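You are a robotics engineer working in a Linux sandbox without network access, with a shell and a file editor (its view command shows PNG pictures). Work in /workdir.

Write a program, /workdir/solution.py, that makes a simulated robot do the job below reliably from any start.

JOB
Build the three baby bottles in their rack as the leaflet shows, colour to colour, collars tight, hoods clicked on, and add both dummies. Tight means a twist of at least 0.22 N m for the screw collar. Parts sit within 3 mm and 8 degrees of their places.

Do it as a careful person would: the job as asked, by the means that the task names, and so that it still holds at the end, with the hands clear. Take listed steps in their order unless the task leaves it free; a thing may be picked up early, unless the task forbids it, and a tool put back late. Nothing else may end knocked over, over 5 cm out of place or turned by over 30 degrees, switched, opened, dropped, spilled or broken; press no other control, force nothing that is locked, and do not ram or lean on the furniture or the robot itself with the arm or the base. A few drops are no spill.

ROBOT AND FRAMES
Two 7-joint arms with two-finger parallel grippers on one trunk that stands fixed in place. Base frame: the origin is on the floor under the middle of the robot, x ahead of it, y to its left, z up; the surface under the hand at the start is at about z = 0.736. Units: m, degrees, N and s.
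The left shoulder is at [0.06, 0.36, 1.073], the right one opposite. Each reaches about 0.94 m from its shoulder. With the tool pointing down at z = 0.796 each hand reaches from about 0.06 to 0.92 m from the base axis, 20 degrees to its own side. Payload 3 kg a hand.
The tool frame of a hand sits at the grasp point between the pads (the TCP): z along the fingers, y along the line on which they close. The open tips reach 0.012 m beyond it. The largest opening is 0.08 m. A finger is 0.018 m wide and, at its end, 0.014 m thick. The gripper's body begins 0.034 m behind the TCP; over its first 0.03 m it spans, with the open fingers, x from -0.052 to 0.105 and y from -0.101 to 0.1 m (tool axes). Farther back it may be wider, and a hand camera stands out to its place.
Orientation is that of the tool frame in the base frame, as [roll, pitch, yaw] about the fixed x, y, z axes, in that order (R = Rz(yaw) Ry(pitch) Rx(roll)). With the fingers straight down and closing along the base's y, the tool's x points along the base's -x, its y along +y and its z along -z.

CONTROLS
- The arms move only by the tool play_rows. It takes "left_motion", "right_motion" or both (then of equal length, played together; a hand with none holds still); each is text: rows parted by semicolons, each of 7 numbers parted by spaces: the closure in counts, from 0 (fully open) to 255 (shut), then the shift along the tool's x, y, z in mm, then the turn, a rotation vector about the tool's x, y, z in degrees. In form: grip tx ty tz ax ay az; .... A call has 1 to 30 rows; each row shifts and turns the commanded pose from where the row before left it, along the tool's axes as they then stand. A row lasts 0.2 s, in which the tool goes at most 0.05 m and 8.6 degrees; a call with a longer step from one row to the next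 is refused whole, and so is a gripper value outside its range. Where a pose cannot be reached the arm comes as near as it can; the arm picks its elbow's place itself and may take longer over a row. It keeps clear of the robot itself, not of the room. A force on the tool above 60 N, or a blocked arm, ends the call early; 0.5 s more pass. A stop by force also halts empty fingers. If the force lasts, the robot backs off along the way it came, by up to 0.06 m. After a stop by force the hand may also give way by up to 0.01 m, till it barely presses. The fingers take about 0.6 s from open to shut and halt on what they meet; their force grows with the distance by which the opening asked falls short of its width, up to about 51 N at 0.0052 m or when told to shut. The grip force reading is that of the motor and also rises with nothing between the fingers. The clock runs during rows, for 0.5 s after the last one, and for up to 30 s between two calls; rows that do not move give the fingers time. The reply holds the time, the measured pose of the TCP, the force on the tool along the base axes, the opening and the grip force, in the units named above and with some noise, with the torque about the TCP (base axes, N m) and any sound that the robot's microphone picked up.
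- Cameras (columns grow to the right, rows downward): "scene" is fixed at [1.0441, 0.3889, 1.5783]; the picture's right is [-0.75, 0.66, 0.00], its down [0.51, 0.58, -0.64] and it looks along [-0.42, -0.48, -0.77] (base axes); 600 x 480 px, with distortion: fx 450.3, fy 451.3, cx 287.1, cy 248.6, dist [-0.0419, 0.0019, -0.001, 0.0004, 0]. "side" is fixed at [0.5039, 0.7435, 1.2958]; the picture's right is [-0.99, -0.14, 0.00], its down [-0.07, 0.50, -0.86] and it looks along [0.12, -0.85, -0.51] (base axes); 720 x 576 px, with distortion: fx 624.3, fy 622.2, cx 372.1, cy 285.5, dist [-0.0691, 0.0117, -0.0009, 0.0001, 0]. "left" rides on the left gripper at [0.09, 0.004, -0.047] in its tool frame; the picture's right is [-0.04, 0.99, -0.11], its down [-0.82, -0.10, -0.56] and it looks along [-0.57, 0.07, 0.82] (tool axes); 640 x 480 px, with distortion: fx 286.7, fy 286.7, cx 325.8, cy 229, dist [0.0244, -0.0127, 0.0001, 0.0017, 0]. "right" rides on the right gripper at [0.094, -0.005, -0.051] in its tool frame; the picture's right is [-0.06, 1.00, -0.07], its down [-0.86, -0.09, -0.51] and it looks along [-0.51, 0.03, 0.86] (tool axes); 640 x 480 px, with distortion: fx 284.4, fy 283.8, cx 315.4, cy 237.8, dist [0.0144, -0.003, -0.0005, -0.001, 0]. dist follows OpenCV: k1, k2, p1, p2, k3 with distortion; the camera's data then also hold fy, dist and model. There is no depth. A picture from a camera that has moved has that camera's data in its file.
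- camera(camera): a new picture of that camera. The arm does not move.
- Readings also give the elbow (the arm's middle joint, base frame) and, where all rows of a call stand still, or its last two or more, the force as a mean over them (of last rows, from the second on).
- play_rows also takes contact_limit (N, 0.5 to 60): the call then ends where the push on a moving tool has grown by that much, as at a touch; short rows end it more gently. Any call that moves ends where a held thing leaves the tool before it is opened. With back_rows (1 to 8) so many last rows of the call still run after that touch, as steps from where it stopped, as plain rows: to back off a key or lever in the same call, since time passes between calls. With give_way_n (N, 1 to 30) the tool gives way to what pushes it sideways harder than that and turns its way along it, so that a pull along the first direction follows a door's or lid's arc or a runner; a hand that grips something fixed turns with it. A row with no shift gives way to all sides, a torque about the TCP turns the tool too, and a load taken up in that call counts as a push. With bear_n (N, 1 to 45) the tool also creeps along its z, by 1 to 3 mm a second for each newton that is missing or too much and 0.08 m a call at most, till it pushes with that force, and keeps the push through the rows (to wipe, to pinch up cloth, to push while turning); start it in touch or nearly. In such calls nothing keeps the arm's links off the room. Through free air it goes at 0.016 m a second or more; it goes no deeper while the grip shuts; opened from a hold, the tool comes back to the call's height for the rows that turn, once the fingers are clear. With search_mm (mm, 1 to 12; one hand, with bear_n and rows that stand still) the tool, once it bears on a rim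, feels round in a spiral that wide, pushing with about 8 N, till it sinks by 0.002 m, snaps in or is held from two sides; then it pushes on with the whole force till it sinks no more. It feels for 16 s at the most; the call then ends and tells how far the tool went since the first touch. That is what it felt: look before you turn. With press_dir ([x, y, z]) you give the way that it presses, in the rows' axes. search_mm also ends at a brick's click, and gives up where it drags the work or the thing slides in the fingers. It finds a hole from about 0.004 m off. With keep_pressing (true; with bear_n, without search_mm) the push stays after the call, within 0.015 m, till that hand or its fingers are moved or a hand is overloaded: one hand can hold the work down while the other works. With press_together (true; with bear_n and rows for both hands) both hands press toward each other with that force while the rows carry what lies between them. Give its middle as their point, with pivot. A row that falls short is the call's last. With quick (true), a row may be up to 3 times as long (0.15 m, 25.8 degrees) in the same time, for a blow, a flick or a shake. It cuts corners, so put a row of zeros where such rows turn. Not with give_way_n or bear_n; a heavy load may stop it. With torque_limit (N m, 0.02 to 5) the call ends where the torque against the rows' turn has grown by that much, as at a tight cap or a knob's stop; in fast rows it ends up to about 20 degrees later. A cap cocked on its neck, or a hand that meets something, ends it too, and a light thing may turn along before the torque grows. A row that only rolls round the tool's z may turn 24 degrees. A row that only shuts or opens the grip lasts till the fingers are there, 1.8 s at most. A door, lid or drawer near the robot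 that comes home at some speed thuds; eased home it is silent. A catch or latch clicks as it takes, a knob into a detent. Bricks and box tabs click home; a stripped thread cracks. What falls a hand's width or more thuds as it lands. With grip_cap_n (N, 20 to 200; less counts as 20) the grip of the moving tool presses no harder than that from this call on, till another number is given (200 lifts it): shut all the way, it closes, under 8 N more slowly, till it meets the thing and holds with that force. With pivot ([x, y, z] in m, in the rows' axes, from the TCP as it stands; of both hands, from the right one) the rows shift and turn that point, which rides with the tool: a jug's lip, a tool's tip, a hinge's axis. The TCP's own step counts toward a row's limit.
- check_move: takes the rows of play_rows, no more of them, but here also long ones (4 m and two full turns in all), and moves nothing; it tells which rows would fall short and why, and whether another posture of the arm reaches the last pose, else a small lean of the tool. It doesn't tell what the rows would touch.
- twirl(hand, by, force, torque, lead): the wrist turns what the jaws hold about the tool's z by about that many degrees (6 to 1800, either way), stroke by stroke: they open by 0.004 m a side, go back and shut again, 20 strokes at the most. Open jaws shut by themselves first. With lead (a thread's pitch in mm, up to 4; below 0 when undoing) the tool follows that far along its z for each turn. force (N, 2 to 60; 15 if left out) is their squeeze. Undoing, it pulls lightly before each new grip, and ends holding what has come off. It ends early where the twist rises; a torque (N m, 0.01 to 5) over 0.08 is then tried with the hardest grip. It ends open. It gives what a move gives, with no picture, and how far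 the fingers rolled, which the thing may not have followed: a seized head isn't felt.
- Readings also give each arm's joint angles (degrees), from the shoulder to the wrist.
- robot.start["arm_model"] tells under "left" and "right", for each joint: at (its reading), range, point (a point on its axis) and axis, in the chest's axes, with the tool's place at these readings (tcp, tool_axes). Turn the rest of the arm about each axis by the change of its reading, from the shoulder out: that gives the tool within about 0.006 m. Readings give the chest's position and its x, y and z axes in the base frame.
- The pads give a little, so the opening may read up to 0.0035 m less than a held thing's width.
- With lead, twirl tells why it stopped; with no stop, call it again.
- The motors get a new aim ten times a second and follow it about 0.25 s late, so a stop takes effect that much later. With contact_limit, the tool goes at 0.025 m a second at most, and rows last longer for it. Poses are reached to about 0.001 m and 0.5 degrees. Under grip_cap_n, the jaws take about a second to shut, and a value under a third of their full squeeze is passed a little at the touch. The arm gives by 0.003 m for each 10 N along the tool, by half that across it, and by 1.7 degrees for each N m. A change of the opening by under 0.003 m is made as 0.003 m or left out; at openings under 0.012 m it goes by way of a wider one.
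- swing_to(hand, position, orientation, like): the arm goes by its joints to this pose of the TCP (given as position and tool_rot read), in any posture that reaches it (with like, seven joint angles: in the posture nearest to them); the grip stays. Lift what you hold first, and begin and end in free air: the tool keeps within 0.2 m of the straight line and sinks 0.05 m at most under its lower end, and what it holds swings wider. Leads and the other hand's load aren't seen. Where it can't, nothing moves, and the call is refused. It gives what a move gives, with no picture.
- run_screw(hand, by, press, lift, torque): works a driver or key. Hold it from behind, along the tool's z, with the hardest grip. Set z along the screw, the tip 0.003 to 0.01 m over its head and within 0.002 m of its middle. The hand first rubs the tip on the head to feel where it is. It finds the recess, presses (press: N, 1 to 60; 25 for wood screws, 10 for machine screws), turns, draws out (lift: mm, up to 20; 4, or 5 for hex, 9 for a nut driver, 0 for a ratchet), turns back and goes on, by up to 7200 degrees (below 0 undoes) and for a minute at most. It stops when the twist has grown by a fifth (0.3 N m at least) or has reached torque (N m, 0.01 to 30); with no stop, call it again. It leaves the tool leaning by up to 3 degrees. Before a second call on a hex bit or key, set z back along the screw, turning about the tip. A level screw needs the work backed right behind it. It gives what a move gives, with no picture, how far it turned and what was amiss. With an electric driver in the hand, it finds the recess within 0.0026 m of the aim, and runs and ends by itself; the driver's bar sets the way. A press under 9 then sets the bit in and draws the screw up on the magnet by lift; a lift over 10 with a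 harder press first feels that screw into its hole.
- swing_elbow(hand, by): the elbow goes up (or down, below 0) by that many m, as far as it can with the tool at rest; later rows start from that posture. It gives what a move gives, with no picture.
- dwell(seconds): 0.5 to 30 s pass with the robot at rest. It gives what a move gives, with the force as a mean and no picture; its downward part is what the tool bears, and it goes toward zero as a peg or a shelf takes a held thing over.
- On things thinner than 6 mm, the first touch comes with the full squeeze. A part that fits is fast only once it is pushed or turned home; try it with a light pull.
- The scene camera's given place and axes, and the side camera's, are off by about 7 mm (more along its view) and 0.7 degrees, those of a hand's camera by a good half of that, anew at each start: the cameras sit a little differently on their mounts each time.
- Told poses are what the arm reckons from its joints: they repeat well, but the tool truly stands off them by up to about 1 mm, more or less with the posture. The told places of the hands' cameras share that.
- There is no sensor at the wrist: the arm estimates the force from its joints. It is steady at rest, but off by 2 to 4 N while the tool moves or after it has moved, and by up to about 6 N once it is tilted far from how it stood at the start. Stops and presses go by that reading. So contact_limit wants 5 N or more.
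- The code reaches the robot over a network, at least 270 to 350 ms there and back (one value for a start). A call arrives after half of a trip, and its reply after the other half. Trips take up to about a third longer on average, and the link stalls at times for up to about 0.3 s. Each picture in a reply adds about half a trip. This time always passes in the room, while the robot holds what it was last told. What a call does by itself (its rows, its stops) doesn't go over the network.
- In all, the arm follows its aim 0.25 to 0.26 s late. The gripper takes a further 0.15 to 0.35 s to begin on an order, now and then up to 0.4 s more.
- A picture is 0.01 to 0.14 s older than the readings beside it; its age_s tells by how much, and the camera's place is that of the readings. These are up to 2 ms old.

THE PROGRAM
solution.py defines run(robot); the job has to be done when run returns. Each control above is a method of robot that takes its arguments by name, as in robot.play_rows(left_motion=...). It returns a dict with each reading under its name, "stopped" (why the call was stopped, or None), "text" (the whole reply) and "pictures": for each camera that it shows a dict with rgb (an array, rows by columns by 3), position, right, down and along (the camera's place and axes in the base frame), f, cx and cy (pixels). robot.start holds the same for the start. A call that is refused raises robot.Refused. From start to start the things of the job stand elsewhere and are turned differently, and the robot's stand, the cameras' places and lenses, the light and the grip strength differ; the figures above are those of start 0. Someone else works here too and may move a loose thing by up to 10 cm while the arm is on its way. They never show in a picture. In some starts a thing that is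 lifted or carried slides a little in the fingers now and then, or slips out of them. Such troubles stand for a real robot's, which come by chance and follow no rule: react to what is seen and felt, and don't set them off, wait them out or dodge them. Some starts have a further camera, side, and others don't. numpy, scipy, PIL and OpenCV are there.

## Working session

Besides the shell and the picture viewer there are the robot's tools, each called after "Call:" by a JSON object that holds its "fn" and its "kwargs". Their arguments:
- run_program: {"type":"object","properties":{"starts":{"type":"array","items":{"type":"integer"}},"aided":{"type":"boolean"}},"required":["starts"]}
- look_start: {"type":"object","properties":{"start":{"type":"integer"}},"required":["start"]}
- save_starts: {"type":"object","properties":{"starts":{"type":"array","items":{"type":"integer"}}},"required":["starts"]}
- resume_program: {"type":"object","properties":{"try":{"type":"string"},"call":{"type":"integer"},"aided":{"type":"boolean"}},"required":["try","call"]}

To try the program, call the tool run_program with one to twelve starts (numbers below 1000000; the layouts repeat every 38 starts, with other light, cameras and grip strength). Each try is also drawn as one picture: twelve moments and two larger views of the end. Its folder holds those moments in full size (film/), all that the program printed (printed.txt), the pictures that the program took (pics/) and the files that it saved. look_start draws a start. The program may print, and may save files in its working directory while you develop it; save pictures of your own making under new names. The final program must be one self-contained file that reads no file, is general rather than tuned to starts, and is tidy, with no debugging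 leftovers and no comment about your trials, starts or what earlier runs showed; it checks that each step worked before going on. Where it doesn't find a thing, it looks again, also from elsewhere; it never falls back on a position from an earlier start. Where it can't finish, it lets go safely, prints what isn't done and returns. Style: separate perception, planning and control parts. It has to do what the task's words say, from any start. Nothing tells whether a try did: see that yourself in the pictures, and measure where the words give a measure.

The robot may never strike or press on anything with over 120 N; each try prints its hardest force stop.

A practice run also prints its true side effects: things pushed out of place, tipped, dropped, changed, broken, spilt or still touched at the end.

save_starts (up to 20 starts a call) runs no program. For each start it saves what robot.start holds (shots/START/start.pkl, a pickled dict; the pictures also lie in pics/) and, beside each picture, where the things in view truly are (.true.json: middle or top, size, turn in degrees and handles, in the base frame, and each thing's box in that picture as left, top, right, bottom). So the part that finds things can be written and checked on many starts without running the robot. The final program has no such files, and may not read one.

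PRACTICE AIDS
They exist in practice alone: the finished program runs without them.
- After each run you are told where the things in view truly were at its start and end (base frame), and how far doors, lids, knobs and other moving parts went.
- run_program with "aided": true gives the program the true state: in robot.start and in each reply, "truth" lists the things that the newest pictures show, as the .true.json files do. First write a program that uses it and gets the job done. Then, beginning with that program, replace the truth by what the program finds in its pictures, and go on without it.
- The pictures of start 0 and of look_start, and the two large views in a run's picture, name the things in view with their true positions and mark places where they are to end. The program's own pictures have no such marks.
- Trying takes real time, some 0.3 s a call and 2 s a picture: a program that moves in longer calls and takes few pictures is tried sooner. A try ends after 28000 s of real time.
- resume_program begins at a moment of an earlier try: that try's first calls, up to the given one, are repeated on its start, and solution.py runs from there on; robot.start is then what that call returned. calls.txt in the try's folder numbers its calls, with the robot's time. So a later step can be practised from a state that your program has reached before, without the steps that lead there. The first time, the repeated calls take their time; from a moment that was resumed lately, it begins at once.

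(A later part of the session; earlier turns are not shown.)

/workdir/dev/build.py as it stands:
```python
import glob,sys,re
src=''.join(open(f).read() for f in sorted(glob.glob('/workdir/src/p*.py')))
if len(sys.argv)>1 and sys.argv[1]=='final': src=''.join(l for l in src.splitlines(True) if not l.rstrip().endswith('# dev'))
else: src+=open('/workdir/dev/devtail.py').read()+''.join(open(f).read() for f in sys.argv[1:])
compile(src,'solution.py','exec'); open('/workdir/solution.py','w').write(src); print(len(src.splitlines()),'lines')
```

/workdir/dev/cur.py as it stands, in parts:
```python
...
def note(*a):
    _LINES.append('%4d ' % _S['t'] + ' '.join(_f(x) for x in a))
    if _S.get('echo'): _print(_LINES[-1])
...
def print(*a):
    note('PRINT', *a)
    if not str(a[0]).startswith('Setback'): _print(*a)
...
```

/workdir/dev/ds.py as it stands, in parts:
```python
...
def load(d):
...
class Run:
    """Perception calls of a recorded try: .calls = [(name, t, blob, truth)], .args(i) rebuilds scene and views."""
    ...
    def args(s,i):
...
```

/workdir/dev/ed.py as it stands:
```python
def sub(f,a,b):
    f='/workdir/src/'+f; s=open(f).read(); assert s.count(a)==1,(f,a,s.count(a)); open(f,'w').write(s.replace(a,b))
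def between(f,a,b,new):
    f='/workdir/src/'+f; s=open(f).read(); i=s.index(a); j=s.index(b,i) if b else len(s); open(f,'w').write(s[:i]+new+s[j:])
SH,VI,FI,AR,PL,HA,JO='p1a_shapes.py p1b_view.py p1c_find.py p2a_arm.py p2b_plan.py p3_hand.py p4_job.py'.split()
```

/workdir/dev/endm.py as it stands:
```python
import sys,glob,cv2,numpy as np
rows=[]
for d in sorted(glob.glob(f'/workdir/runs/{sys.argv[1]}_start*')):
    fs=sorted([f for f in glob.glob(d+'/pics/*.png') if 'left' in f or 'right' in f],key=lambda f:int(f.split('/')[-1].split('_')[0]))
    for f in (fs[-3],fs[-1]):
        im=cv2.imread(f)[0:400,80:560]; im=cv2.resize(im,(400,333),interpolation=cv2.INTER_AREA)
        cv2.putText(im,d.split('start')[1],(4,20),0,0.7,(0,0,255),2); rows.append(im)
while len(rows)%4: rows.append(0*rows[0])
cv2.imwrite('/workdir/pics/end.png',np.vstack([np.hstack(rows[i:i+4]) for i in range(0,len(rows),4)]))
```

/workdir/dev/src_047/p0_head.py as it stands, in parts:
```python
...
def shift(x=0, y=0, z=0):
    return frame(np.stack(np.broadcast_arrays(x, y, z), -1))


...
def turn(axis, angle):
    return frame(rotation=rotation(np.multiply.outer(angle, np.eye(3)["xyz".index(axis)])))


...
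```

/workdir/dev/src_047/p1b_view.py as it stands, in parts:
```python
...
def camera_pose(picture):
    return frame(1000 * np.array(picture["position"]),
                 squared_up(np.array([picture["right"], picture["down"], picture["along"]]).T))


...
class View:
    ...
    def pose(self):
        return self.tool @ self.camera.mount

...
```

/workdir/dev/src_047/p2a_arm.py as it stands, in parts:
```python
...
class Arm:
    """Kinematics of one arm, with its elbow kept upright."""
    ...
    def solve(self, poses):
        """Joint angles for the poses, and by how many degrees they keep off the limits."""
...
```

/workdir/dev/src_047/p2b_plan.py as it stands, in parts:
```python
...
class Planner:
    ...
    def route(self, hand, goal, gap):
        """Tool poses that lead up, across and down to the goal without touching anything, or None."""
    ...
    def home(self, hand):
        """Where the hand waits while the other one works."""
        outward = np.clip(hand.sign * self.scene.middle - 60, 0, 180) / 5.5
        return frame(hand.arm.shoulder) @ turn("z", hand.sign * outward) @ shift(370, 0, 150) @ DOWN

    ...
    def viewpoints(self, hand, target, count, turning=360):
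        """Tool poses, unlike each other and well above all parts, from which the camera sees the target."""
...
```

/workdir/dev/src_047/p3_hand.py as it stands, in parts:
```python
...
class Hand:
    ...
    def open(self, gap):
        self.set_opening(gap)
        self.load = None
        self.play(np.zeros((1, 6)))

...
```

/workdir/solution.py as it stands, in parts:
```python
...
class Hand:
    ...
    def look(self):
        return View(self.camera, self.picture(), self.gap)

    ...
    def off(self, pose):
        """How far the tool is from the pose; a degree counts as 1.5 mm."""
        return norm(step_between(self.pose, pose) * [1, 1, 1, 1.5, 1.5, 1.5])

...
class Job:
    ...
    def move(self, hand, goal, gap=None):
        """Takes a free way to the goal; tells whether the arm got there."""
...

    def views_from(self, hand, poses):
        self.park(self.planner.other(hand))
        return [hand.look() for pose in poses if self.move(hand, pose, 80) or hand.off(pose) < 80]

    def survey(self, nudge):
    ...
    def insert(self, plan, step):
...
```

View /workdir/pics/m.png

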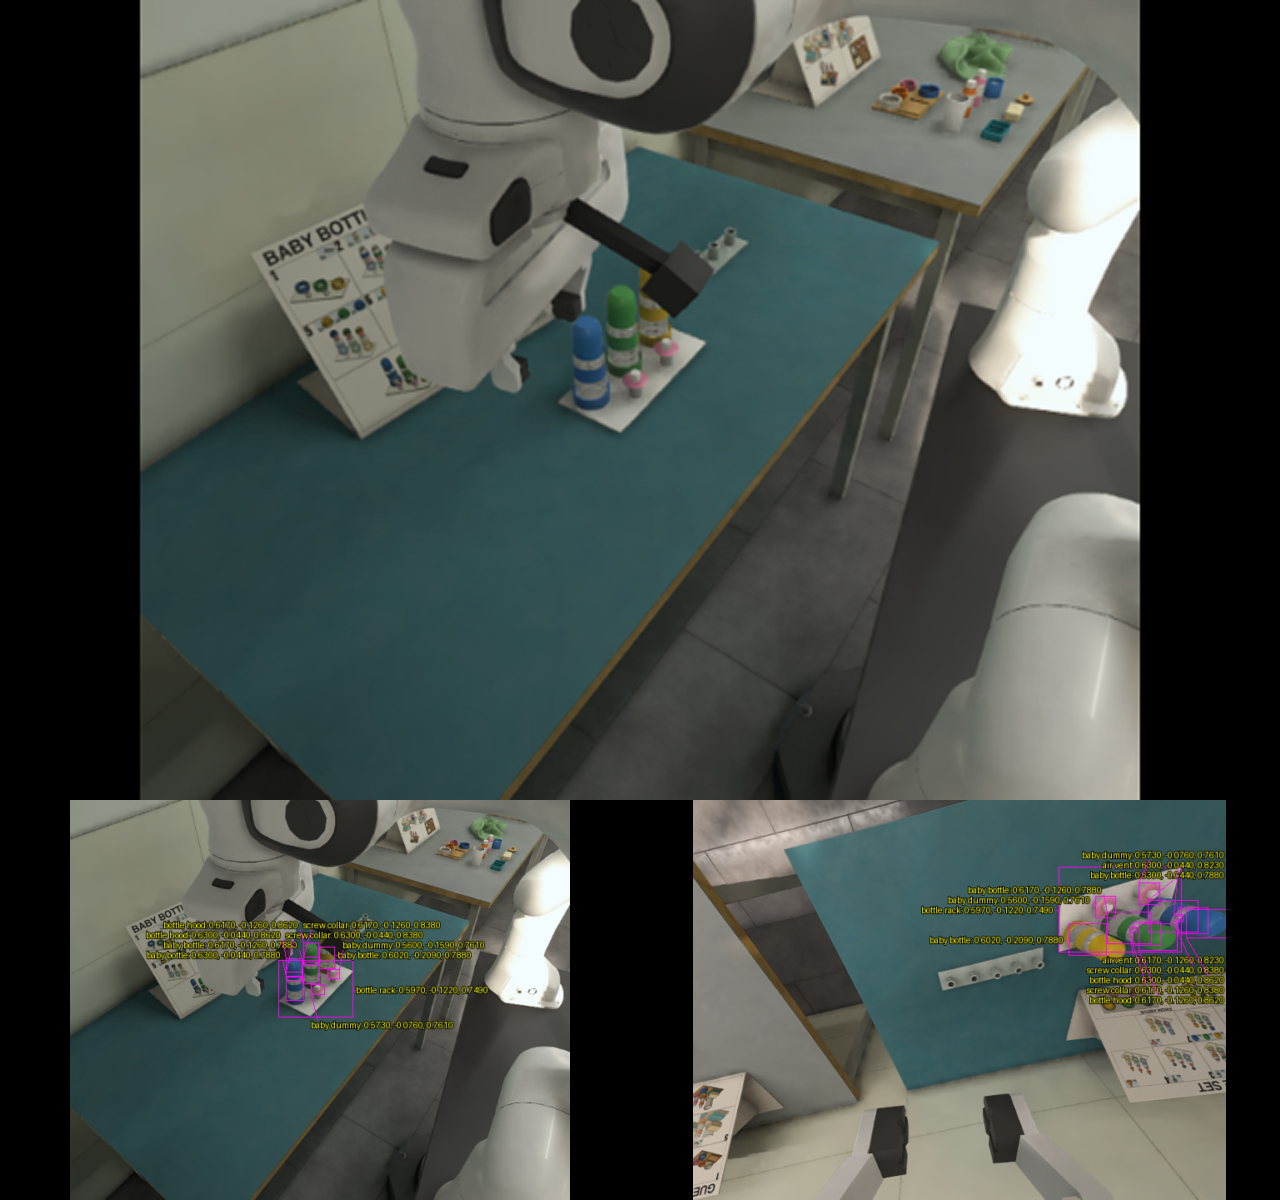

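```bash
cd /workdir/dev; export OMP_NUM_THREADS=1 OPENBLAS_NUM_THREADS=1; cat > k22.py <<'E'
from ds import *
import json
R=Run('036_start124'); i=max(i for i,c in enumerate(R.calls) if c[0]=='update'); a,k=R.args(i); sc=a[0]; print('views in last update of 124:',len(a[1]))
st=pickle.load(open('/workdir/runs/036_start124/rec.pkl','rb'))[0]
class H: pass
hs=[]
for s in ('left','right'):
    h=H(); h.side=s; h.sign=1 if s=='left' else -1; h.arm=Arm(st,s); h.load=None; h.gap=30; h.tried=[]; h.parked=s=='left'; h.camera=R.cams[s]; hs.append(h)
P=Planner(sc,hs); L,Rr=hs
L.pose=P.home(L); L.joints=L.arm.solve(L.pose[None])[0][0]
Rr.pose=camera_pose(json.load(open('/workdir/runs/048_start162/pics/622_right.json')))@np.linalg.inv(Rr.camera.told_mount); Rr.joints=Rr.arm.solve(Rr.pose[None])[0][0]
print(sc.rack.centre,sc.rack.scale,Rr.pose[:3,3],Rr.joints)
sc.rack=replace(sc.rack,scale=0.935,pose=shift(597,-122,733)@turn('z',-100)); sc.level=733
for h in hs:
    V=P.viewpoints(h,sc.rack.centre,3,turning=130); print(h.side,len(V),[bool(P.route(h,v,80)) for v in V],[bool(P.route(h,v,h.gap)) for v in V])
E
python3 k22.py
```

```text
views in last update of 124: 0
[ 596.61 -120.78  749.22] 0.9358486814352075 [ 563.51 -156.62  832.53] [ 30.12  23.06   0.   131.86 -98.79  43.24 -30.67]
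left 3 [True, False, True] [True, False, True]
right 3 [False, False, False] [True, True, True]
```

```bash
cd /workdir/dev; cat > /tmp/w5.py <<'E'
import sys; sys.path.insert(0,'/workdir/dev')
from ed import *
sub(JO,'''    def views_from(self, hand, poses):
''','''    def views_from(self, hand, poses):
        """Pictures from those of the poses that the hand gets to, with the fingers wide open if there is room."""
''')
sub(JO,'''        return [hand.look() for pose in poses if self.move(hand, pose, 80) or hand.off(pose) < 80]''',
'''        return [hand.look() for pose in poses
                if self.move(hand, pose, 80) or hand.off(pose) < 80 or self.move(hand, pose)]''')
E
python3 /tmp/w5.py && python3 build.py final; cd ..; diff dev/final_048.py solution.py; grep -c "note(\|# dev\|truth" solution.py; awk 'length>120' solution.py | wc -l; cp solution.py dev/final_049.py
```

```text
2101 lines
1766a1767
>         """Pictures from those of the poses that the hand gets to, with the fingers wide open if there is room."""
1768c1769,1770
<         return [hand.look() for pose in poses if self.move(hand, pose, 80) or hand.off(pose) < 80]
---
>         return [hand.look() for pose in poses
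>                 if self.move(hand, pose, 80) or hand.off(pose) < 80 or self.move(hand, pose)]
0
0
```

Call:
{"fn": "run_program", "kwargs": {"starts": [170,171,172,173,174,175,176,177,191,200], "aided": false}}

```text
start 170: the program ran to its end; ended at 1205 s after 626 calls; force stops 0; side effects: none; picture: runs/049_start170/film.png
truly, at the start (base frame, m): bottle rack middle [0.574, -0.017, 0.767], turned 156.0 degrees; baby bottle middle [0.636, 0.28, 0.802], turned 20.0 degrees; air vent middle [0.53, -0.256, 0.78], turned 174.0 degrees; bottle teat middle [0.761, 0.113, 0.768], turned -142.0 degrees; baby bottle middle [0.645, -0.177, 0.802], turned -81.0 degrees; air vent middle [0.691, -0.612, 0.78], turned 157.0 degrees; bottle teat middle [0.736, 0.298, 0.768], turned -27.0 degrees; baby bottle middle [0.488, 0.229, 0.802], turned 11.0 degrees; air vent middle [0.528, -0.497, 0.78], turned 74.0 degrees; bottle teat middle [0.616, 0.148, 0.768], turned 83.0 degrees; baby dummy middle [0.41, -0.485, 0.771], turned -125.0 degrees; baby dummy middle [0.439, -0.324, 0.771], turned -154.0 degrees; screw collar middle [0.845, -0.414, 0.762], turned 176.0 degrees; bottle hood middle [0.518, -0.374, 0.769], turned -111.0 degrees; screw collar middle [0.591, -0.433, 0.762], turned -154.0 degrees; bottle hood middle [0.446, -0.224, 0.769], turned 63.0 degrees
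truly, at the end (base frame, m): bottle rack middle [0.574, -0.015, 0.767], turned 156.0 degrees; baby bottle middle [0.648, -0.07, 0.809], turned -169.0 degrees; air vent middle [0.648, -0.07, 0.847], turned 44.0 degrees; bottle teat middle [0.566, -0.035, 0.884], turned 53.0 degrees; baby bottle middle [0.566, -0.035, 0.809], turned 129.0 degrees; air vent middle [0.566, -0.035, 0.847], turned 60.0 degrees; bottle teat middle [0.483, 0.003, 0.884], turned 180.0 degrees; baby bottle middle [0.484, 0.003, 0.809], turned -131.0 degrees; air vent middle [0.484, 0.003, 0.847], turned 13.0 degrees; bottle teat middle [0.648, -0.07, 0.884], turned -95.0 degrees; baby dummy middle [0.547, 0.034, 0.781], turned -55.0 degrees; baby dummy middle [0.629, -0.003, 0.781], turned -144.0 degrees; screw collar middle [0.648, -0.07, 0.862], turned 54.0 degrees; bottle hood middle [0.648, -0.07, 0.888], turned -61.0 degrees; screw collar middle [0.566, -0.035, 0.862], turned 131.0 degrees; bottle hood middle [0.566, -0.035, 0.888], turned 82.0 degrees
All three bottles are built and both dummies are in.

start 171: the program ran to its end; ended at 1306 s after 618 calls; force stops 0; side effects: none; picture: runs/049_start171/film.png
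truly, at the start (base frame, m): bottle rack middle [0.642, -0.108, 0.756], turned -98.0 degrees; baby bottle middle [0.509, 0.085, 0.793], turned -171.0 degrees; air vent middle [0.71, -0.55, 0.769], turned 34.0 degrees; bottle teat middle [0.446, -0.007, 0.757], turned 66.0 degrees; baby bottle middle [0.763, 0.139, 0.793], turned 142.0 degrees; air vent middle [0.768, -0.398, 0.769], turned 33.0 degrees; bottle teat middle [0.64, 0.288, 0.757], turned 51.0 degrees; baby bottle middle [0.777, 0.257, 0.793], turned 93.0 degrees; air vent middle [0.755, -0.201, 0.769], turned -61.0 degrees; bottle teat middle [0.622, 0.139, 0.757], turned 37.0 degrees; baby dummy middle [0.802, -0.485, 0.76], turned -134.0 degrees; baby dummy middle [0.506, -0.628, 0.76], turned 76.0 degrees; screw collar middle [0.766, -0.272, 0.75], turned -89.0 degrees; bottle hood middle [0.436, -0.491, 0.758], turned -54.0 degrees; screw collar middle [0.518, -0.471, 0.75], turned 86.0 degrees; bottle hood middle [0.483, -0.266, 0.758], turned -172.0 degrees
truly, at the end (base frame, m): bottle rack middle [0.643, -0.108, 0.756], turned -98.0 degrees; baby bottle middle [0.68, -0.016, 0.801], turned 63.0 degrees; air vent middle [0.666, -0.112, 0.841], turned -54.0 degrees; bottle teat middle [0.665, -0.112, 0.881], turned -91.0 degrees; baby bottle middle [0.666, -0.112, 0.801], turned -6.0 degrees; air vent middle [0.68, -0.016, 0.841], turned -62.0 degrees; bottle teat middle [0.651, -0.206, 0.881], turned 127.0 degrees; baby bottle middle [0.651, -0.206, 0.801], turned 143.0 degrees; air vent middle [0.651, -0.206, 0.841], turned 69.0 degrees; bottle teat middle [0.681, -0.016, 0.881], turned -97.0 degrees; baby dummy middle [0.615, -0.055, 0.77], turned -155.0 degrees; baby dummy middle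 [0.601, -0.15, 0.77], turned -74.0 degrees; screw collar middle [0.68, -0.016, 0.858], turned -92.0 degrees; bottle hood middle [0.68, -0.016, 0.885], turned 26.0 degrees; screw collar middle [0.666, -0.112, 0.858], turned 108.0 degrees; bottle hood middle [0.666, -0.112, 0.885], turned -133.0 degrees
Setback with the teat at the yellow ring: the part has shifted too far in the fingers.
Setback with the teat at the yellow ring: the part has shifted too far in the fingers.
Setback with the teat at the yellow ring: the part has shifted too far in the fingers.
All three bottles are built and both dummies are in.

start 172: the program ran to its end; ended at 1253 s after 618 calls; force stops 0; side effects: none; picture: runs/049_start172/film.png
truly, at the start (base frame, m): bottle rack middle [0.793, 0.134, 0.754], turned 103.0 degrees; baby bottle middle [0.586, 0.224, 0.791], turned 18.0 degrees; air vent middle [0.68, -0.202, 0.767], turned -72.0 degrees; bottle teat middle [0.559, 0.086, 0.755], turned -101.0 degrees; baby bottle middle [0.655, 0.087, 0.791], turned -167.0 degrees; air vent middle [0.951, -0.258, 0.767], turned 72.0 degrees; bottle teat middle [0.693, 0.315, 0.755], turned 80.0 degrees; baby bottle middle [0.691, 0.511, 0.791], turned -68.0 degrees; air vent middle [0.873, -0.041, 0.767], turned -114.0 degrees; bottle teat middle [0.494, 0.42, 0.755], turned -161.0 degrees; baby dummy middle [0.792, -0.437, 0.758], turned -166.0 degrees; baby dummy middle [0.917, -0.373, 0.758], turned -4.0 degrees; screw collar middle [0.651, -0.065, 0.748], turned 13.0 degrees; bottle hood middle [0.748, -0.193, 0.756], turned -153.0 degrees; screw collar middle [0.64, -0.275, 0.748], turned 96.0 degrees; bottle hood middle [0.726, -0.069, 0.756], turned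 98.0 degrees
truly, at the end (base frame, m): bottle rack middle [0.755, 0.148, 0.754], turned 103.0 degrees; baby bottle middle [0.755, 0.052, 0.798], turned -104.0 degrees; air vent middle [0.755, 0.052, 0.837], turned 174.0 degrees; bottle teat middle [0.755, 0.052, 0.876], turned 127.0 degrees; baby bottle middle [0.734, 0.143, 0.798], turned 89.0 degrees; air vent middle [0.713, 0.234, 0.837], turned -33.0 degrees; baby bottle middle [0.713, 0.234, 0.798], turned 156.0 degrees; air vent middle [0.734, 0.143, 0.837], turned 170.0 degrees; bottle teat middle [0.734, 0.143, 0.876], turned 35.0 degrees; baby dummy middle [0.8, 0.111, 0.768], turned 134.0 degrees; baby dummy middle [0.779, 0.202, 0.768], turned 126.0 degrees; screw collar middle [0.755, 0.052, 0.854], turned -32.0 degrees; bottle hood middle [0.755, 0.052, 0.881], turned -153.0 degrees; screw collar middle [0.734, 0.143, 0.854], turned -74.0 degrees; bottle hood middle [0.734, 0.143, 0.881], turned 131.0 degrees; screw collar middle [0.713, 0.234, 0.854], turned 13.0 degrees
Setback with the collar at the yellow ring: the part slipped out of the fingers.
All three bottles are built and both dummies are in.

start 173: the program ran to its end; ended at 1172 s after 584 calls; force stops 0; side effects: none; picture: runs/049_start173/film.png
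truly, at the start (base frame, m): bottle rack middle [0.688, 0.07, 0.754], turned -68.0 degrees; baby bottle middle [0.773, 0.34, 0.788], turned 44.0 degrees; air vent middle [0.797, 0.071, 0.766], turned 25.0 degrees; bottle teat middle [0.453, 0.277, 0.755], turned 128.0 degrees; baby bottle middle [0.593, 0.267, 0.788], turned -81.0 degrees; air vent middle [0.526, -0.059, 0.766], turned 94.0 degrees; bottle teat middle [0.736, 0.509, 0.755], turned -53.0 degrees; baby bottle middle [0.554, 0.542, 0.788], turned -2.0 degrees; air vent middle [0.601, -0.067, 0.766], turned -111.0 degrees; bottle teat middle [0.539, 0.402, 0.755], turned -138.0 degrees; baby dummy middle [0.691, -0.31, 0.758], turned -29.0 degrees; baby dummy middle [0.613, -0.261, 0.758], turned 11.0 degrees; screw collar middle [0.628, -0.146, 0.749], turned 109.0 degrees; bottle hood middle [0.863, -0.047, 0.756], turned 140.0 degrees; screw collar middle [0.786, 0.15, 0.749], turned -32.0 degrees; bottle hood middle [0.541, 0.18, 0.756], turned -76.0 degrees
truly, at the end (base frame, m): bottle rack middle [0.69, 0.07, 0.754], turned -68.0 degrees; baby bottle middle [0.677, 0.158, 0.795], turned 167.0 degrees; air vent middle [0.742, -0.002, 0.831], turned -163.0 degrees; bottle teat middle [0.742, -0.002, 0.866], turned 135.0 degrees; baby bottle middle [0.71, 0.078, 0.795], turned 46.0 degrees; air vent middle [0.709, 0.078, 0.831], turned -114.0 degrees; bottle teat middle [0.677, 0.157, 0.866], turned 62.0 degrees; baby bottle middle [0.742, -0.002, 0.795], turned 49.0 degrees; air vent middle [0.677, 0.158, 0.831], turned 44.0 degrees; bottle teat middle [0.709, 0.078, 0.866], turned -35.0 degrees; baby dummy middle [0.678, 0.019, 0.767], turned -77.0 degrees; baby dummy middle [0.644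, 0.098, 0.767], turned -99.0 degrees; screw collar middle [0.677, 0.158, 0.846], turned 77.0 degrees; bottle hood middle [0.677, 0.158, 0.87], turned 9.0 degrees; screw collar middle [0.71, 0.078, 0.846], turned 21.0 degrees; bottle hood middle [0.71, 0.078, 0.87], turned -107.0 degrees
All three bottles are built and both dummies are in.

start 174: the program ran to its end; ended at 1083 s after 589 calls; force stops 0; side effects: none; picture: runs/049_start174/film.png
truly, at the start (base frame, m): bottle rack middle [0.467, 0.202, 0.764], turned -3.0 degrees; baby bottle middle [0.571, 0.369, 0.799], turned -80.0 degrees; air vent middle [0.363, 0.032, 0.776], turned -23.0 degrees; bottle teat middle [0.487, 0.376, 0.764], turned -162.0 degrees; baby bottle middle [0.736, 0.59, 0.799], turned -5.0 degrees; air vent middle [0.729, -0.062, 0.776], turned 35.0 degrees; bottle teat middle [0.554, -0.078, 0.764], turned -39.0 degrees; baby bottle middle [0.425, 0.419, 0.799], turned -135.0 degrees; air vent middle [0.604, -0.254, 0.776], turned 19.0 degrees; bottle teat middle [0.851, -0.139, 0.764], turned 26.0 degrees; baby dummy middle [0.482, -0.252, 0.767], turned 165.0 degrees; baby dummy middle [0.543, -0.181, 0.767], turned 84.0 degrees; screw collar middle [0.706, 0.088, 0.758], turned -135.0 degrees; bottle hood middle [0.61, 0.498, 0.766], turned 101.0 degrees; screw collar middle [0.402, -0.135, 0.758], turned 88.0 degrees; bottle hood middle [0.461, -0.061, 0.766], turned -48.0 degrees
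truly, at the end (base frame, m): bottle rack middle [0.468, 0.203, 0.764], turned -4.0 degrees; baby bottle middle [0.378, 0.23, 0.806], turned -65.0 degrees; air vent middle [0.56, 0.22, 0.844], turned -31.0 degrees; bottle teat middle [0.56, 0.22, 0.882], turned 140.0 degrees; baby bottle middle [0.47, 0.226, 0.806], turned 1.0 degrees; air vent middle [0.378, 0.23, 0.844], turned 60.0 degrees; bottle teat middle [0.377, 0.229, 0.882], turned 12.0 degrees; baby bottle middle [0.56, 0.22, 0.806], turned -155.0 degrees; air vent middle [0.469, 0.226, 0.844], turned 117.0 degrees; bottle teat middle [0.469, 0.226, 0.882], turned 79.0 degrees; baby dummy middle [0.511, 0.167, 0.777], turned 66.0 degrees; baby dummy middle [0.421, 0.173, 0.777], turned -16.0 degrees; screw collar middle [0.378, 0.23, 0.86], turned 121.0 degrees; bottle hood middle [0.378, 0.23, 0.886], turned 91.0 degrees; screw collar middle [0.47, 0.226, 0.86], turned 72.0 degrees; bottle hood middle [0.47, 0.226, 0.886], turned -38.0 degrees
All three bottles are built and both dummies are in.

start 175: the program ran to its end; ended at 1237 s after 582 calls; force stops 0; side effects: none; picture: runs/049_start175/film.png
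truly, at the start (base frame, m): bottle rack middle [0.632, 0.07, 0.763], turned -79.0 degrees; baby bottle middle [0.451, 0.129, 0.798], turned -172.0 degrees; air vent middle [0.609, -0.206, 0.775], turned -91.0 degrees; bottle teat middle [0.493, 0.461, 0.764], turned -118.0 degrees; baby bottle middle [0.492, 0.346, 0.798], turned 13.0 degrees; air vent middle [0.511, -0.364, 0.775], turned 5.0 degrees; bottle teat middle [0.493, -0.141, 0.764], turned -8.0 degrees; baby bottle middle [0.754, 0.165, 0.798], turned 4.0 degrees; air vent middle [0.794, -0.299, 0.775], turned -100.0 degrees; bottle teat middle [0.743, 0.316, 0.764], turned 109.0 degrees; baby dummy middle [0.78, -0.09, 0.766], turned 81.0 degrees; baby dummy middle [0.718, -0.46, 0.766], turned 141.0 degrees; screw collar middle [0.881, -0.27, 0.757], turned 42.0 degrees; bottle hood middle [0.579, -0.388, 0.765], turned 38.0 degrees; screw collar middle [0.603, -0.294, 0.757], turned 79.0 degrees; bottle hood middle [0.484, -0.057, 0.765], turned -22.0 degrees
truly, at the end (base frame, m): bottle rack middle [0.634, 0.072, 0.763], turned -80.0 degrees; baby bottle middle [0.639, 0.164, 0.805], turned -103.0 degrees; air vent middle [0.64, 0.164, 0.842], turned -12.0 degrees; bottle teat middle [0.673, -0.012, 0.88], turned -112.0 degrees; baby bottle middle [0.656, 0.076, 0.805], turned 49.0 degrees; air vent middle [0.656, 0.076, 0.842], turned 126.0 degrees; bottle teat middle [0.64, 0.164, 0.88], turned 30.0 degrees; baby bottle middle [0.672, -0.012, 0.805], turned 58.0 degrees; air vent middle [0.672, -0.012, 0.842], turned 36.0 degrees; baby dummy middle [0.594, 0.11, 0.776], turned -48.0 degrees; baby dummy middle [0.609, 0.022, 0.776], turned 176.0 degrees; screw collar middle [0.639,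 0.164, 0.858], turned 42.0 degrees; bottle hood middle [0.639, 0.164, 0.884], turned 77.0 degrees; screw collar middle [0.656, 0.076, 0.858], turned 91.0 degrees; bottle hood middle [0.656, 0.076, 0.884], turned -23.0 degrees; screw collar middle [0.672, -0.012, 0.858], turned -64.0 degrees
Setback with the vent at the green ring: the part is not where it was.
Setback with dummy 2: the part slipped out of the fingers.
All three bottles are built and both dummies are in.

start 176: the program ran to its end; ended at 1062 s after 558 calls; force stops 1, the hardest at 60 N; side effects: none; picture: runs/049_start176/film.png
truly, at the start (base frame, m): bottle rack middle [0.583, 0.262, 0.767], turned 21.0 degrees; baby bottle middle [0.779, 0.554, 0.803], turned 57.0 degrees; air vent middle [0.82, 0.2, 0.78], turned 95.0 degrees; bottle teat middle [0.681, 0.435, 0.768], turned -7.0 degrees; baby bottle middle [0.658, 0.62, 0.803], turned 153.0 degrees; air vent middle [0.503, -0.019, 0.78], turned 124.0 degrees; bottle teat middle [0.777, 0.296, 0.768], turned 158.0 degrees; baby bottle middle [0.446, 0.48, 0.803], turned -152.0 degrees; air vent middle [0.697, -0.234, 0.78], turned 29.0 degrees; bottle teat middle [0.539, -0.138, 0.768], turned 162.0 degrees; baby dummy middle [0.711, -0.073, 0.771], turned 49.0 degrees; baby dummy middle [0.864, -0.276, 0.771], turned -118.0 degrees; screw collar middle [0.79, 0.467, 0.762], turned -46.0 degrees; bottle hood middle [0.872, -0.092, 0.769], turned -26.0 degrees; screw collar middle [0.639, 0.107, 0.762], turned -70.0 degrees; bottle hood middle [0.601, -0.221, 0.769], turned -105.0 degrees
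truly, at the end (base frame, m): bottle rack middle [0.585, 0.262, 0.767], turned 21.0 degrees; baby bottle middle [0.492, 0.249, 0.81], turned -170.0 degrees; air vent middle [0.578, 0.282, 0.848], turned -92.0 degrees; bottle teat middle [0.492, 0.249, 0.886], turned 157.0 degrees; baby bottle middle [0.578, 0.282, 0.81], turned -70.0 degrees; air vent middle [0.492, 0.25, 0.848], turned -49.0 degrees; bottle teat middle [0.578, 0.282, 0.886], turned -28.0 degrees; baby bottle middle [0.663, 0.315, 0.81], turned -94.0 degrees; air vent middle [0.664, 0.315, 0.848], turned -55.0 degrees; bottle teat middle [0.664, 0.315, 0.886], turned 179.0 degrees; baby dummy middle [0.64, 0.247, 0.781], turned 59.0 degrees; baby dummy middle [0.554, 0.214, 0.781], turned -28.0 degrees; screw collar middle [0.492, 0.249, 0.864], turned -112.0 degrees; bottle hood middle [0.492, 0.249, 0.89], turned 115.0 degrees; screw collar middle [0.578, 0.282, 0.864], turned -92.0 degrees; bottle hood middle [0.578, 0.282, 0.89], turned 75.0 degrees
All three bottles are built and both dummies are in.

start 177: the program ran to its end; ended at 2599 s after 897 calls; force stops 0; side effects: none; picture: runs/049_start177/film.png
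truly, at the start (base frame, m): bottle rack middle [0.593, 0.279, 0.764], turned -171.0 degrees; baby bottle middle [0.455, 0.372, 0.798], turned -25.0 degrees; air vent middle [0.573, -0.028, 0.776], turned 36.0 degrees; bottle teat middle [0.521, 0.639, 0.765], turned 19.0 degrees; baby bottle middle [0.559, 0.573, 0.798], turned 110.0 degrees; air vent middle [0.81, 0.177, 0.776], turned -65.0 degrees; bottle teat middle [0.664, 0.513, 0.765], turned 174.0 degrees; baby bottle middle [0.795, 0.575, 0.798], turned -92.0 degrees; air vent middle [0.819, -0.242, 0.776], turned -54.0 degrees; bottle teat middle [0.541, 0.375, 0.765], turned 143.0 degrees; baby dummy middle [0.873, 0.095, 0.768], turned 94.0 degrees; baby dummy middle [0.757, -0.159, 0.768], turned 56.0 degrees; screw collar middle [0.589, -0.181, 0.759], turned 118.0 degrees; bottle hood middle [0.732, -0.089, 0.766], turned -37.0 degrees; screw collar middle [0.845, -0.311, 0.759], turned 172.0 degrees; bottle hood middle [0.66, -0.133, 0.766], turned 144.0 degrees
truly, at the end (base frame, m): bottle rack middle [0.591, 0.28, 0.764], turned -171.0 degrees; baby bottle middle [0.682, 0.274, 0.805], turned 143.0 degrees; air vent middle [0.682, 0.273, 0.842], turned -122.0 degrees; bottle teat middle [0.594, 0.26, 0.878], turned 161.0 degrees; baby bottle middle [0.595, 0.259, 0.805], turned -98.0 degrees; air vent middle [0.81, 0.177, 0.776], turned -65.0 degrees; bottle teat middle [0.682, 0.274, 0.878], turned -35.0 degrees; baby bottle middle [0.509, 0.246, 0.805], turned -106.0 degrees; air vent middle [0.594, 0.26, 0.842], turned 149.0 degrees; bottle teat middle [0.541, 0.375, 0.765], turned 143.0 degrees; baby dummy middle [0.543, 0.305, 0.777], turned 14.0 degrees; baby dummy middle [0.629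, 0.318, 0.777], turned 18.0 degrees; screw collar middle [0.682, 0.274, 0.857], turned 79.0 degrees; bottle hood middle [0.682, 0.274, 0.882], turned 124.0 degrees; screw collar middle [0.595, 0.259, 0.857], turned 97.0 degrees; bottle hood middle [0.595, 0.259, 0.882], turned 174.0 degrees
Setback with the bottle at the yellow ring: the part slipped out of the fingers.
Setback with the vent at the green ring: the part is not where it was.
Setback with the vent at the green ring: the part is not where it was.
Setback with the vent at the yellow ring: the part is not where it was.
Setback with the vent at the yellow ring: no hand gets at the part.
Setback with the vent at the yellow ring: the part is not where it was.
Setback with the vent at the yellow ring: the part is not where it was.
Setback with the vent at the yellow ring: the part is not where it was.
Setback with the vent at the yellow ring: the part is not where it was.
Setback with the vent at the yellow ring: the part is not where it was.
Setback with the vent at the yellow ring: the part is not where it was.
Setback with the vent at the yellow ring: the part is not where it was.
Setback with the vent at the yellow ring: the part is not where it was.
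Setback with the vent at the yellow ring: the part is not where it was.
Not done: the vent at the yellow ring; the teat at the yellow ring; the collar at the yellow ring; the hood at the yellow ring.

start 191: the program ran to its end; ended at 1391 s after 654 calls; force stops 0; side effects: none; picture: runs/049_start191/film.png
truly, at the start (base frame, m): bottle rack middle [0.543, 0.139, 0.767], turned -89.0 degrees; baby bottle middle [0.57, 0.574, 0.802], turned -175.0 degrees; air vent middle [0.513, -0.043, 0.78], turned -136.0 degrees; bottle teat middle [0.591, 0.448, 0.768], turned 180.0 degrees; baby bottle middle [0.52, 0.387, 0.802], turned -171.0 degrees; air vent middle [0.512, -0.243, 0.78], turned 34.0 degrees; bottle teat middle [0.367, 0.388, 0.768], turned -162.0 degrees; baby bottle middle [0.671, 0.513, 0.802], turned -7.0 degrees; air vent middle [0.772, -0.308, 0.78], turned -13.0 degrees; bottle teat middle [0.571, 0.319, 0.768], turned -142.0 degrees; baby dummy middle [0.421, -0.29, 0.771], turned 90.0 degrees; baby dummy middle [0.544, -0.16, 0.771], turned -102.0 degrees; screw collar middle [0.407, 0.13, 0.762], turned 133.0 degrees; bottle hood middle [0.554, -0.385, 0.769], turned 169.0 degrees; screw collar middle [0.46, -0.167, 0.762], turned -110.0 degrees; bottle hood middle [0.434, 0.253, 0.769], turned -48.0 degrees
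truly, at the end (base frame, m): bottle rack middle [0.545, 0.139, 0.767], turned -89.0 degrees; baby bottle middle [0.566, 0.228, 0.809], turned -146.0 degrees; air vent middle [0.567, 0.052, 0.845], turned -76.0 degrees; bottle teat middle [0.566, 0.228, 0.882], turned -140.0 degrees; baby bottle middle [0.566, 0.139, 0.809], turned -122.0 degrees; air vent middle [0.567, 0.139, 0.845], turned 125.0 degrees; bottle teat middle [0.568, 0.052, 0.882], turned -159.0 degrees; baby bottle middle [0.567, 0.051, 0.809], turned 136.0 degrees; air vent middle [0.566, 0.228, 0.845], turned 102.0 degrees; bottle teat middle [0.567, 0.139, 0.882], turned 7.0 degrees; baby dummy middle [0.512, 0.182, 0.781], turned -90.0 degrees; baby dummy middle [0.514, 0.095, 0.781], turned 118.0 degrees; screw collar middle [0.566, 0.228, 0.861], turned 64.0 degrees; bottle hood middle [0.566, 0.228, 0.886], turned 59.0 degrees; screw collar middle [0.566, 0.139, 0.861], turned -141.0 degrees; bottle hood middle [0.566, 0.139, 0.886], turned -88.0 degrees
Setback with the bottle at the yellow ring: the part slipped out of the fingers.
Setback with the vent at the blue ring: the part is not where it was.
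All three bottles are built and both dummies are in.

start 200: the program ran to its end; ended at 1204 s after 547 calls; force stops 0; side effects: none; picture: runs/049_start200/film.png
truly, at the start (base frame, m): bottle rack middle [0.593, -0.122, 0.749], turned -99.0 degrees; baby bottle middle [0.738, 0.193, 0.781], turned -150.0 degrees; air vent middle [0.486, -0.414, 0.76], turned 91.0 degrees; bottle teat middle [0.715, -0.069, 0.749], turned 130.0 degrees; baby bottle middle [0.788, 0.28, 0.781], turned -176.0 degrees; air vent middle [0.74, -0.326, 0.76], turned 48.0 degrees; bottle teat middle [0.507, 0.398, 0.749], turned 30.0 degrees; baby bottle middle [0.596, 0.195, 0.781], turned 160.0 degrees; air vent middle [0.593, -0.328, 0.745], turned 6.0 degrees; bottle teat middle [0.521, 0.194, 0.749], turned -92.0 degrees; baby dummy middle [0.685, -0.454, 0.752], turned 116.0 degrees; baby dummy middle [0.361, -0.486, 0.752], turned -103.0 degrees; screw collar middle [0.402, -0.408, 0.744], turned -82.0 degrees; bottle hood middle [0.387, -0.259, 0.751], turned -46.0 degrees; screw collar middle [0.704, -0.536, 0.744], turned 95.0 degrees; bottle hood middle [0.396, -0.109, 0.751], turned -17.0 degrees
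truly, at the end (base frame, m): bottle rack middle [0.595, -0.122, 0.749], turned -99.0 degrees; baby bottle middle [0.628, -0.042, 0.788], turned -54.0 degrees; air vent middle [0.615, -0.124, 0.823], turned -90.0 degrees; bottle teat middle [0.628, -0.042, 0.858], turned 111.0 degrees; baby bottle middle [0.615, -0.125, 0.788], turned -77.0 degrees; bottle teat middle [0.601, -0.208, 0.858], turned 14.0 degrees; baby bottle middle [0.6, -0.207, 0.788], turned -100.0 degrees; air vent middle [0.601, -0.208, 0.823], turned 74.0 degrees; bottle teat middle [0.615, -0.125, 0.858], turned -4.0 degrees; baby dummy middle [0.571, -0.075, 0.761], turned 86.0 degrees; baby dummy middle [0.558, -0.159, 0.761], turned 67.0 degrees; screw collar middle [0.628, -0.042, 0.838], turned -66.0 degrees; bottle hood middle [0.628, -0.042, 0.862], turned -27.0 degrees; screw collar middle [0.615, -0.125, 0.838], turned 44.0 degrees; bottle hood middle [0.615, -0.125, 0.862], turned 34.0 degrees; screw collar middle [0.6, -0.207, 0.838], turned -75.0 degrees
All three bottles are built and both dummies are in.
```

```bash
cd /workdir; ls; ls runs | tail -15; cat runs/049_start177/printed.txt; python3 dev/endm.py 049; wc -l src/*
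```

```text
dev
pics
runs
shots
solution.py
src
start0
048_start165
048_start166
048_start167
048_start168
048_start169
049_start170
049_start171
049_start172
049_start173
049_start174
049_start175
049_start176
049_start177
049_start191
049_start200
Setback with the bottle at the yellow ring: the part slipped out of the fingers.
Setback with the vent at the green ring: the part is not where it was.
Setback with the vent at the green ring: the part is not where it was.
Setback with the vent at the yellow ring: the part is not where it was.
Setback with the vent at the yellow ring: no hand gets at the part.
Setback with the vent at the yellow ring: the part is not where it was.
Setback with the vent at the yellow ring: the part is not where it was.
Setback with the vent at the yellow ring: the part is not where it was.
Setback with the vent at the yellow ring: the part is not where it was.
Setback with the vent at the yellow ring: the part is not where it was.
Setback with the vent at the yellow ring: the part is not where it was.
Setback with the vent at the yellow ring: the part is not where it was.
Setback with the vent at the yellow ring: the part is not where it was.
Setback with the vent at the yellow ring: the part is not where it was.
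Not done: the vent at the yellow ring; the teat at the yellow ring; the collar at the yellow ring; the hood at the yellow ring.
    80 src/p0_head.py
   227 src/p1a_shapes.py
   348 src/p1b_view.py
   376 src/p1c_find.py
    82 src/p2a_arm.py
   431 src/p2b_plan.py
   188 src/p3_hand.py
   405 src/p4_job.py
  2137 total
```

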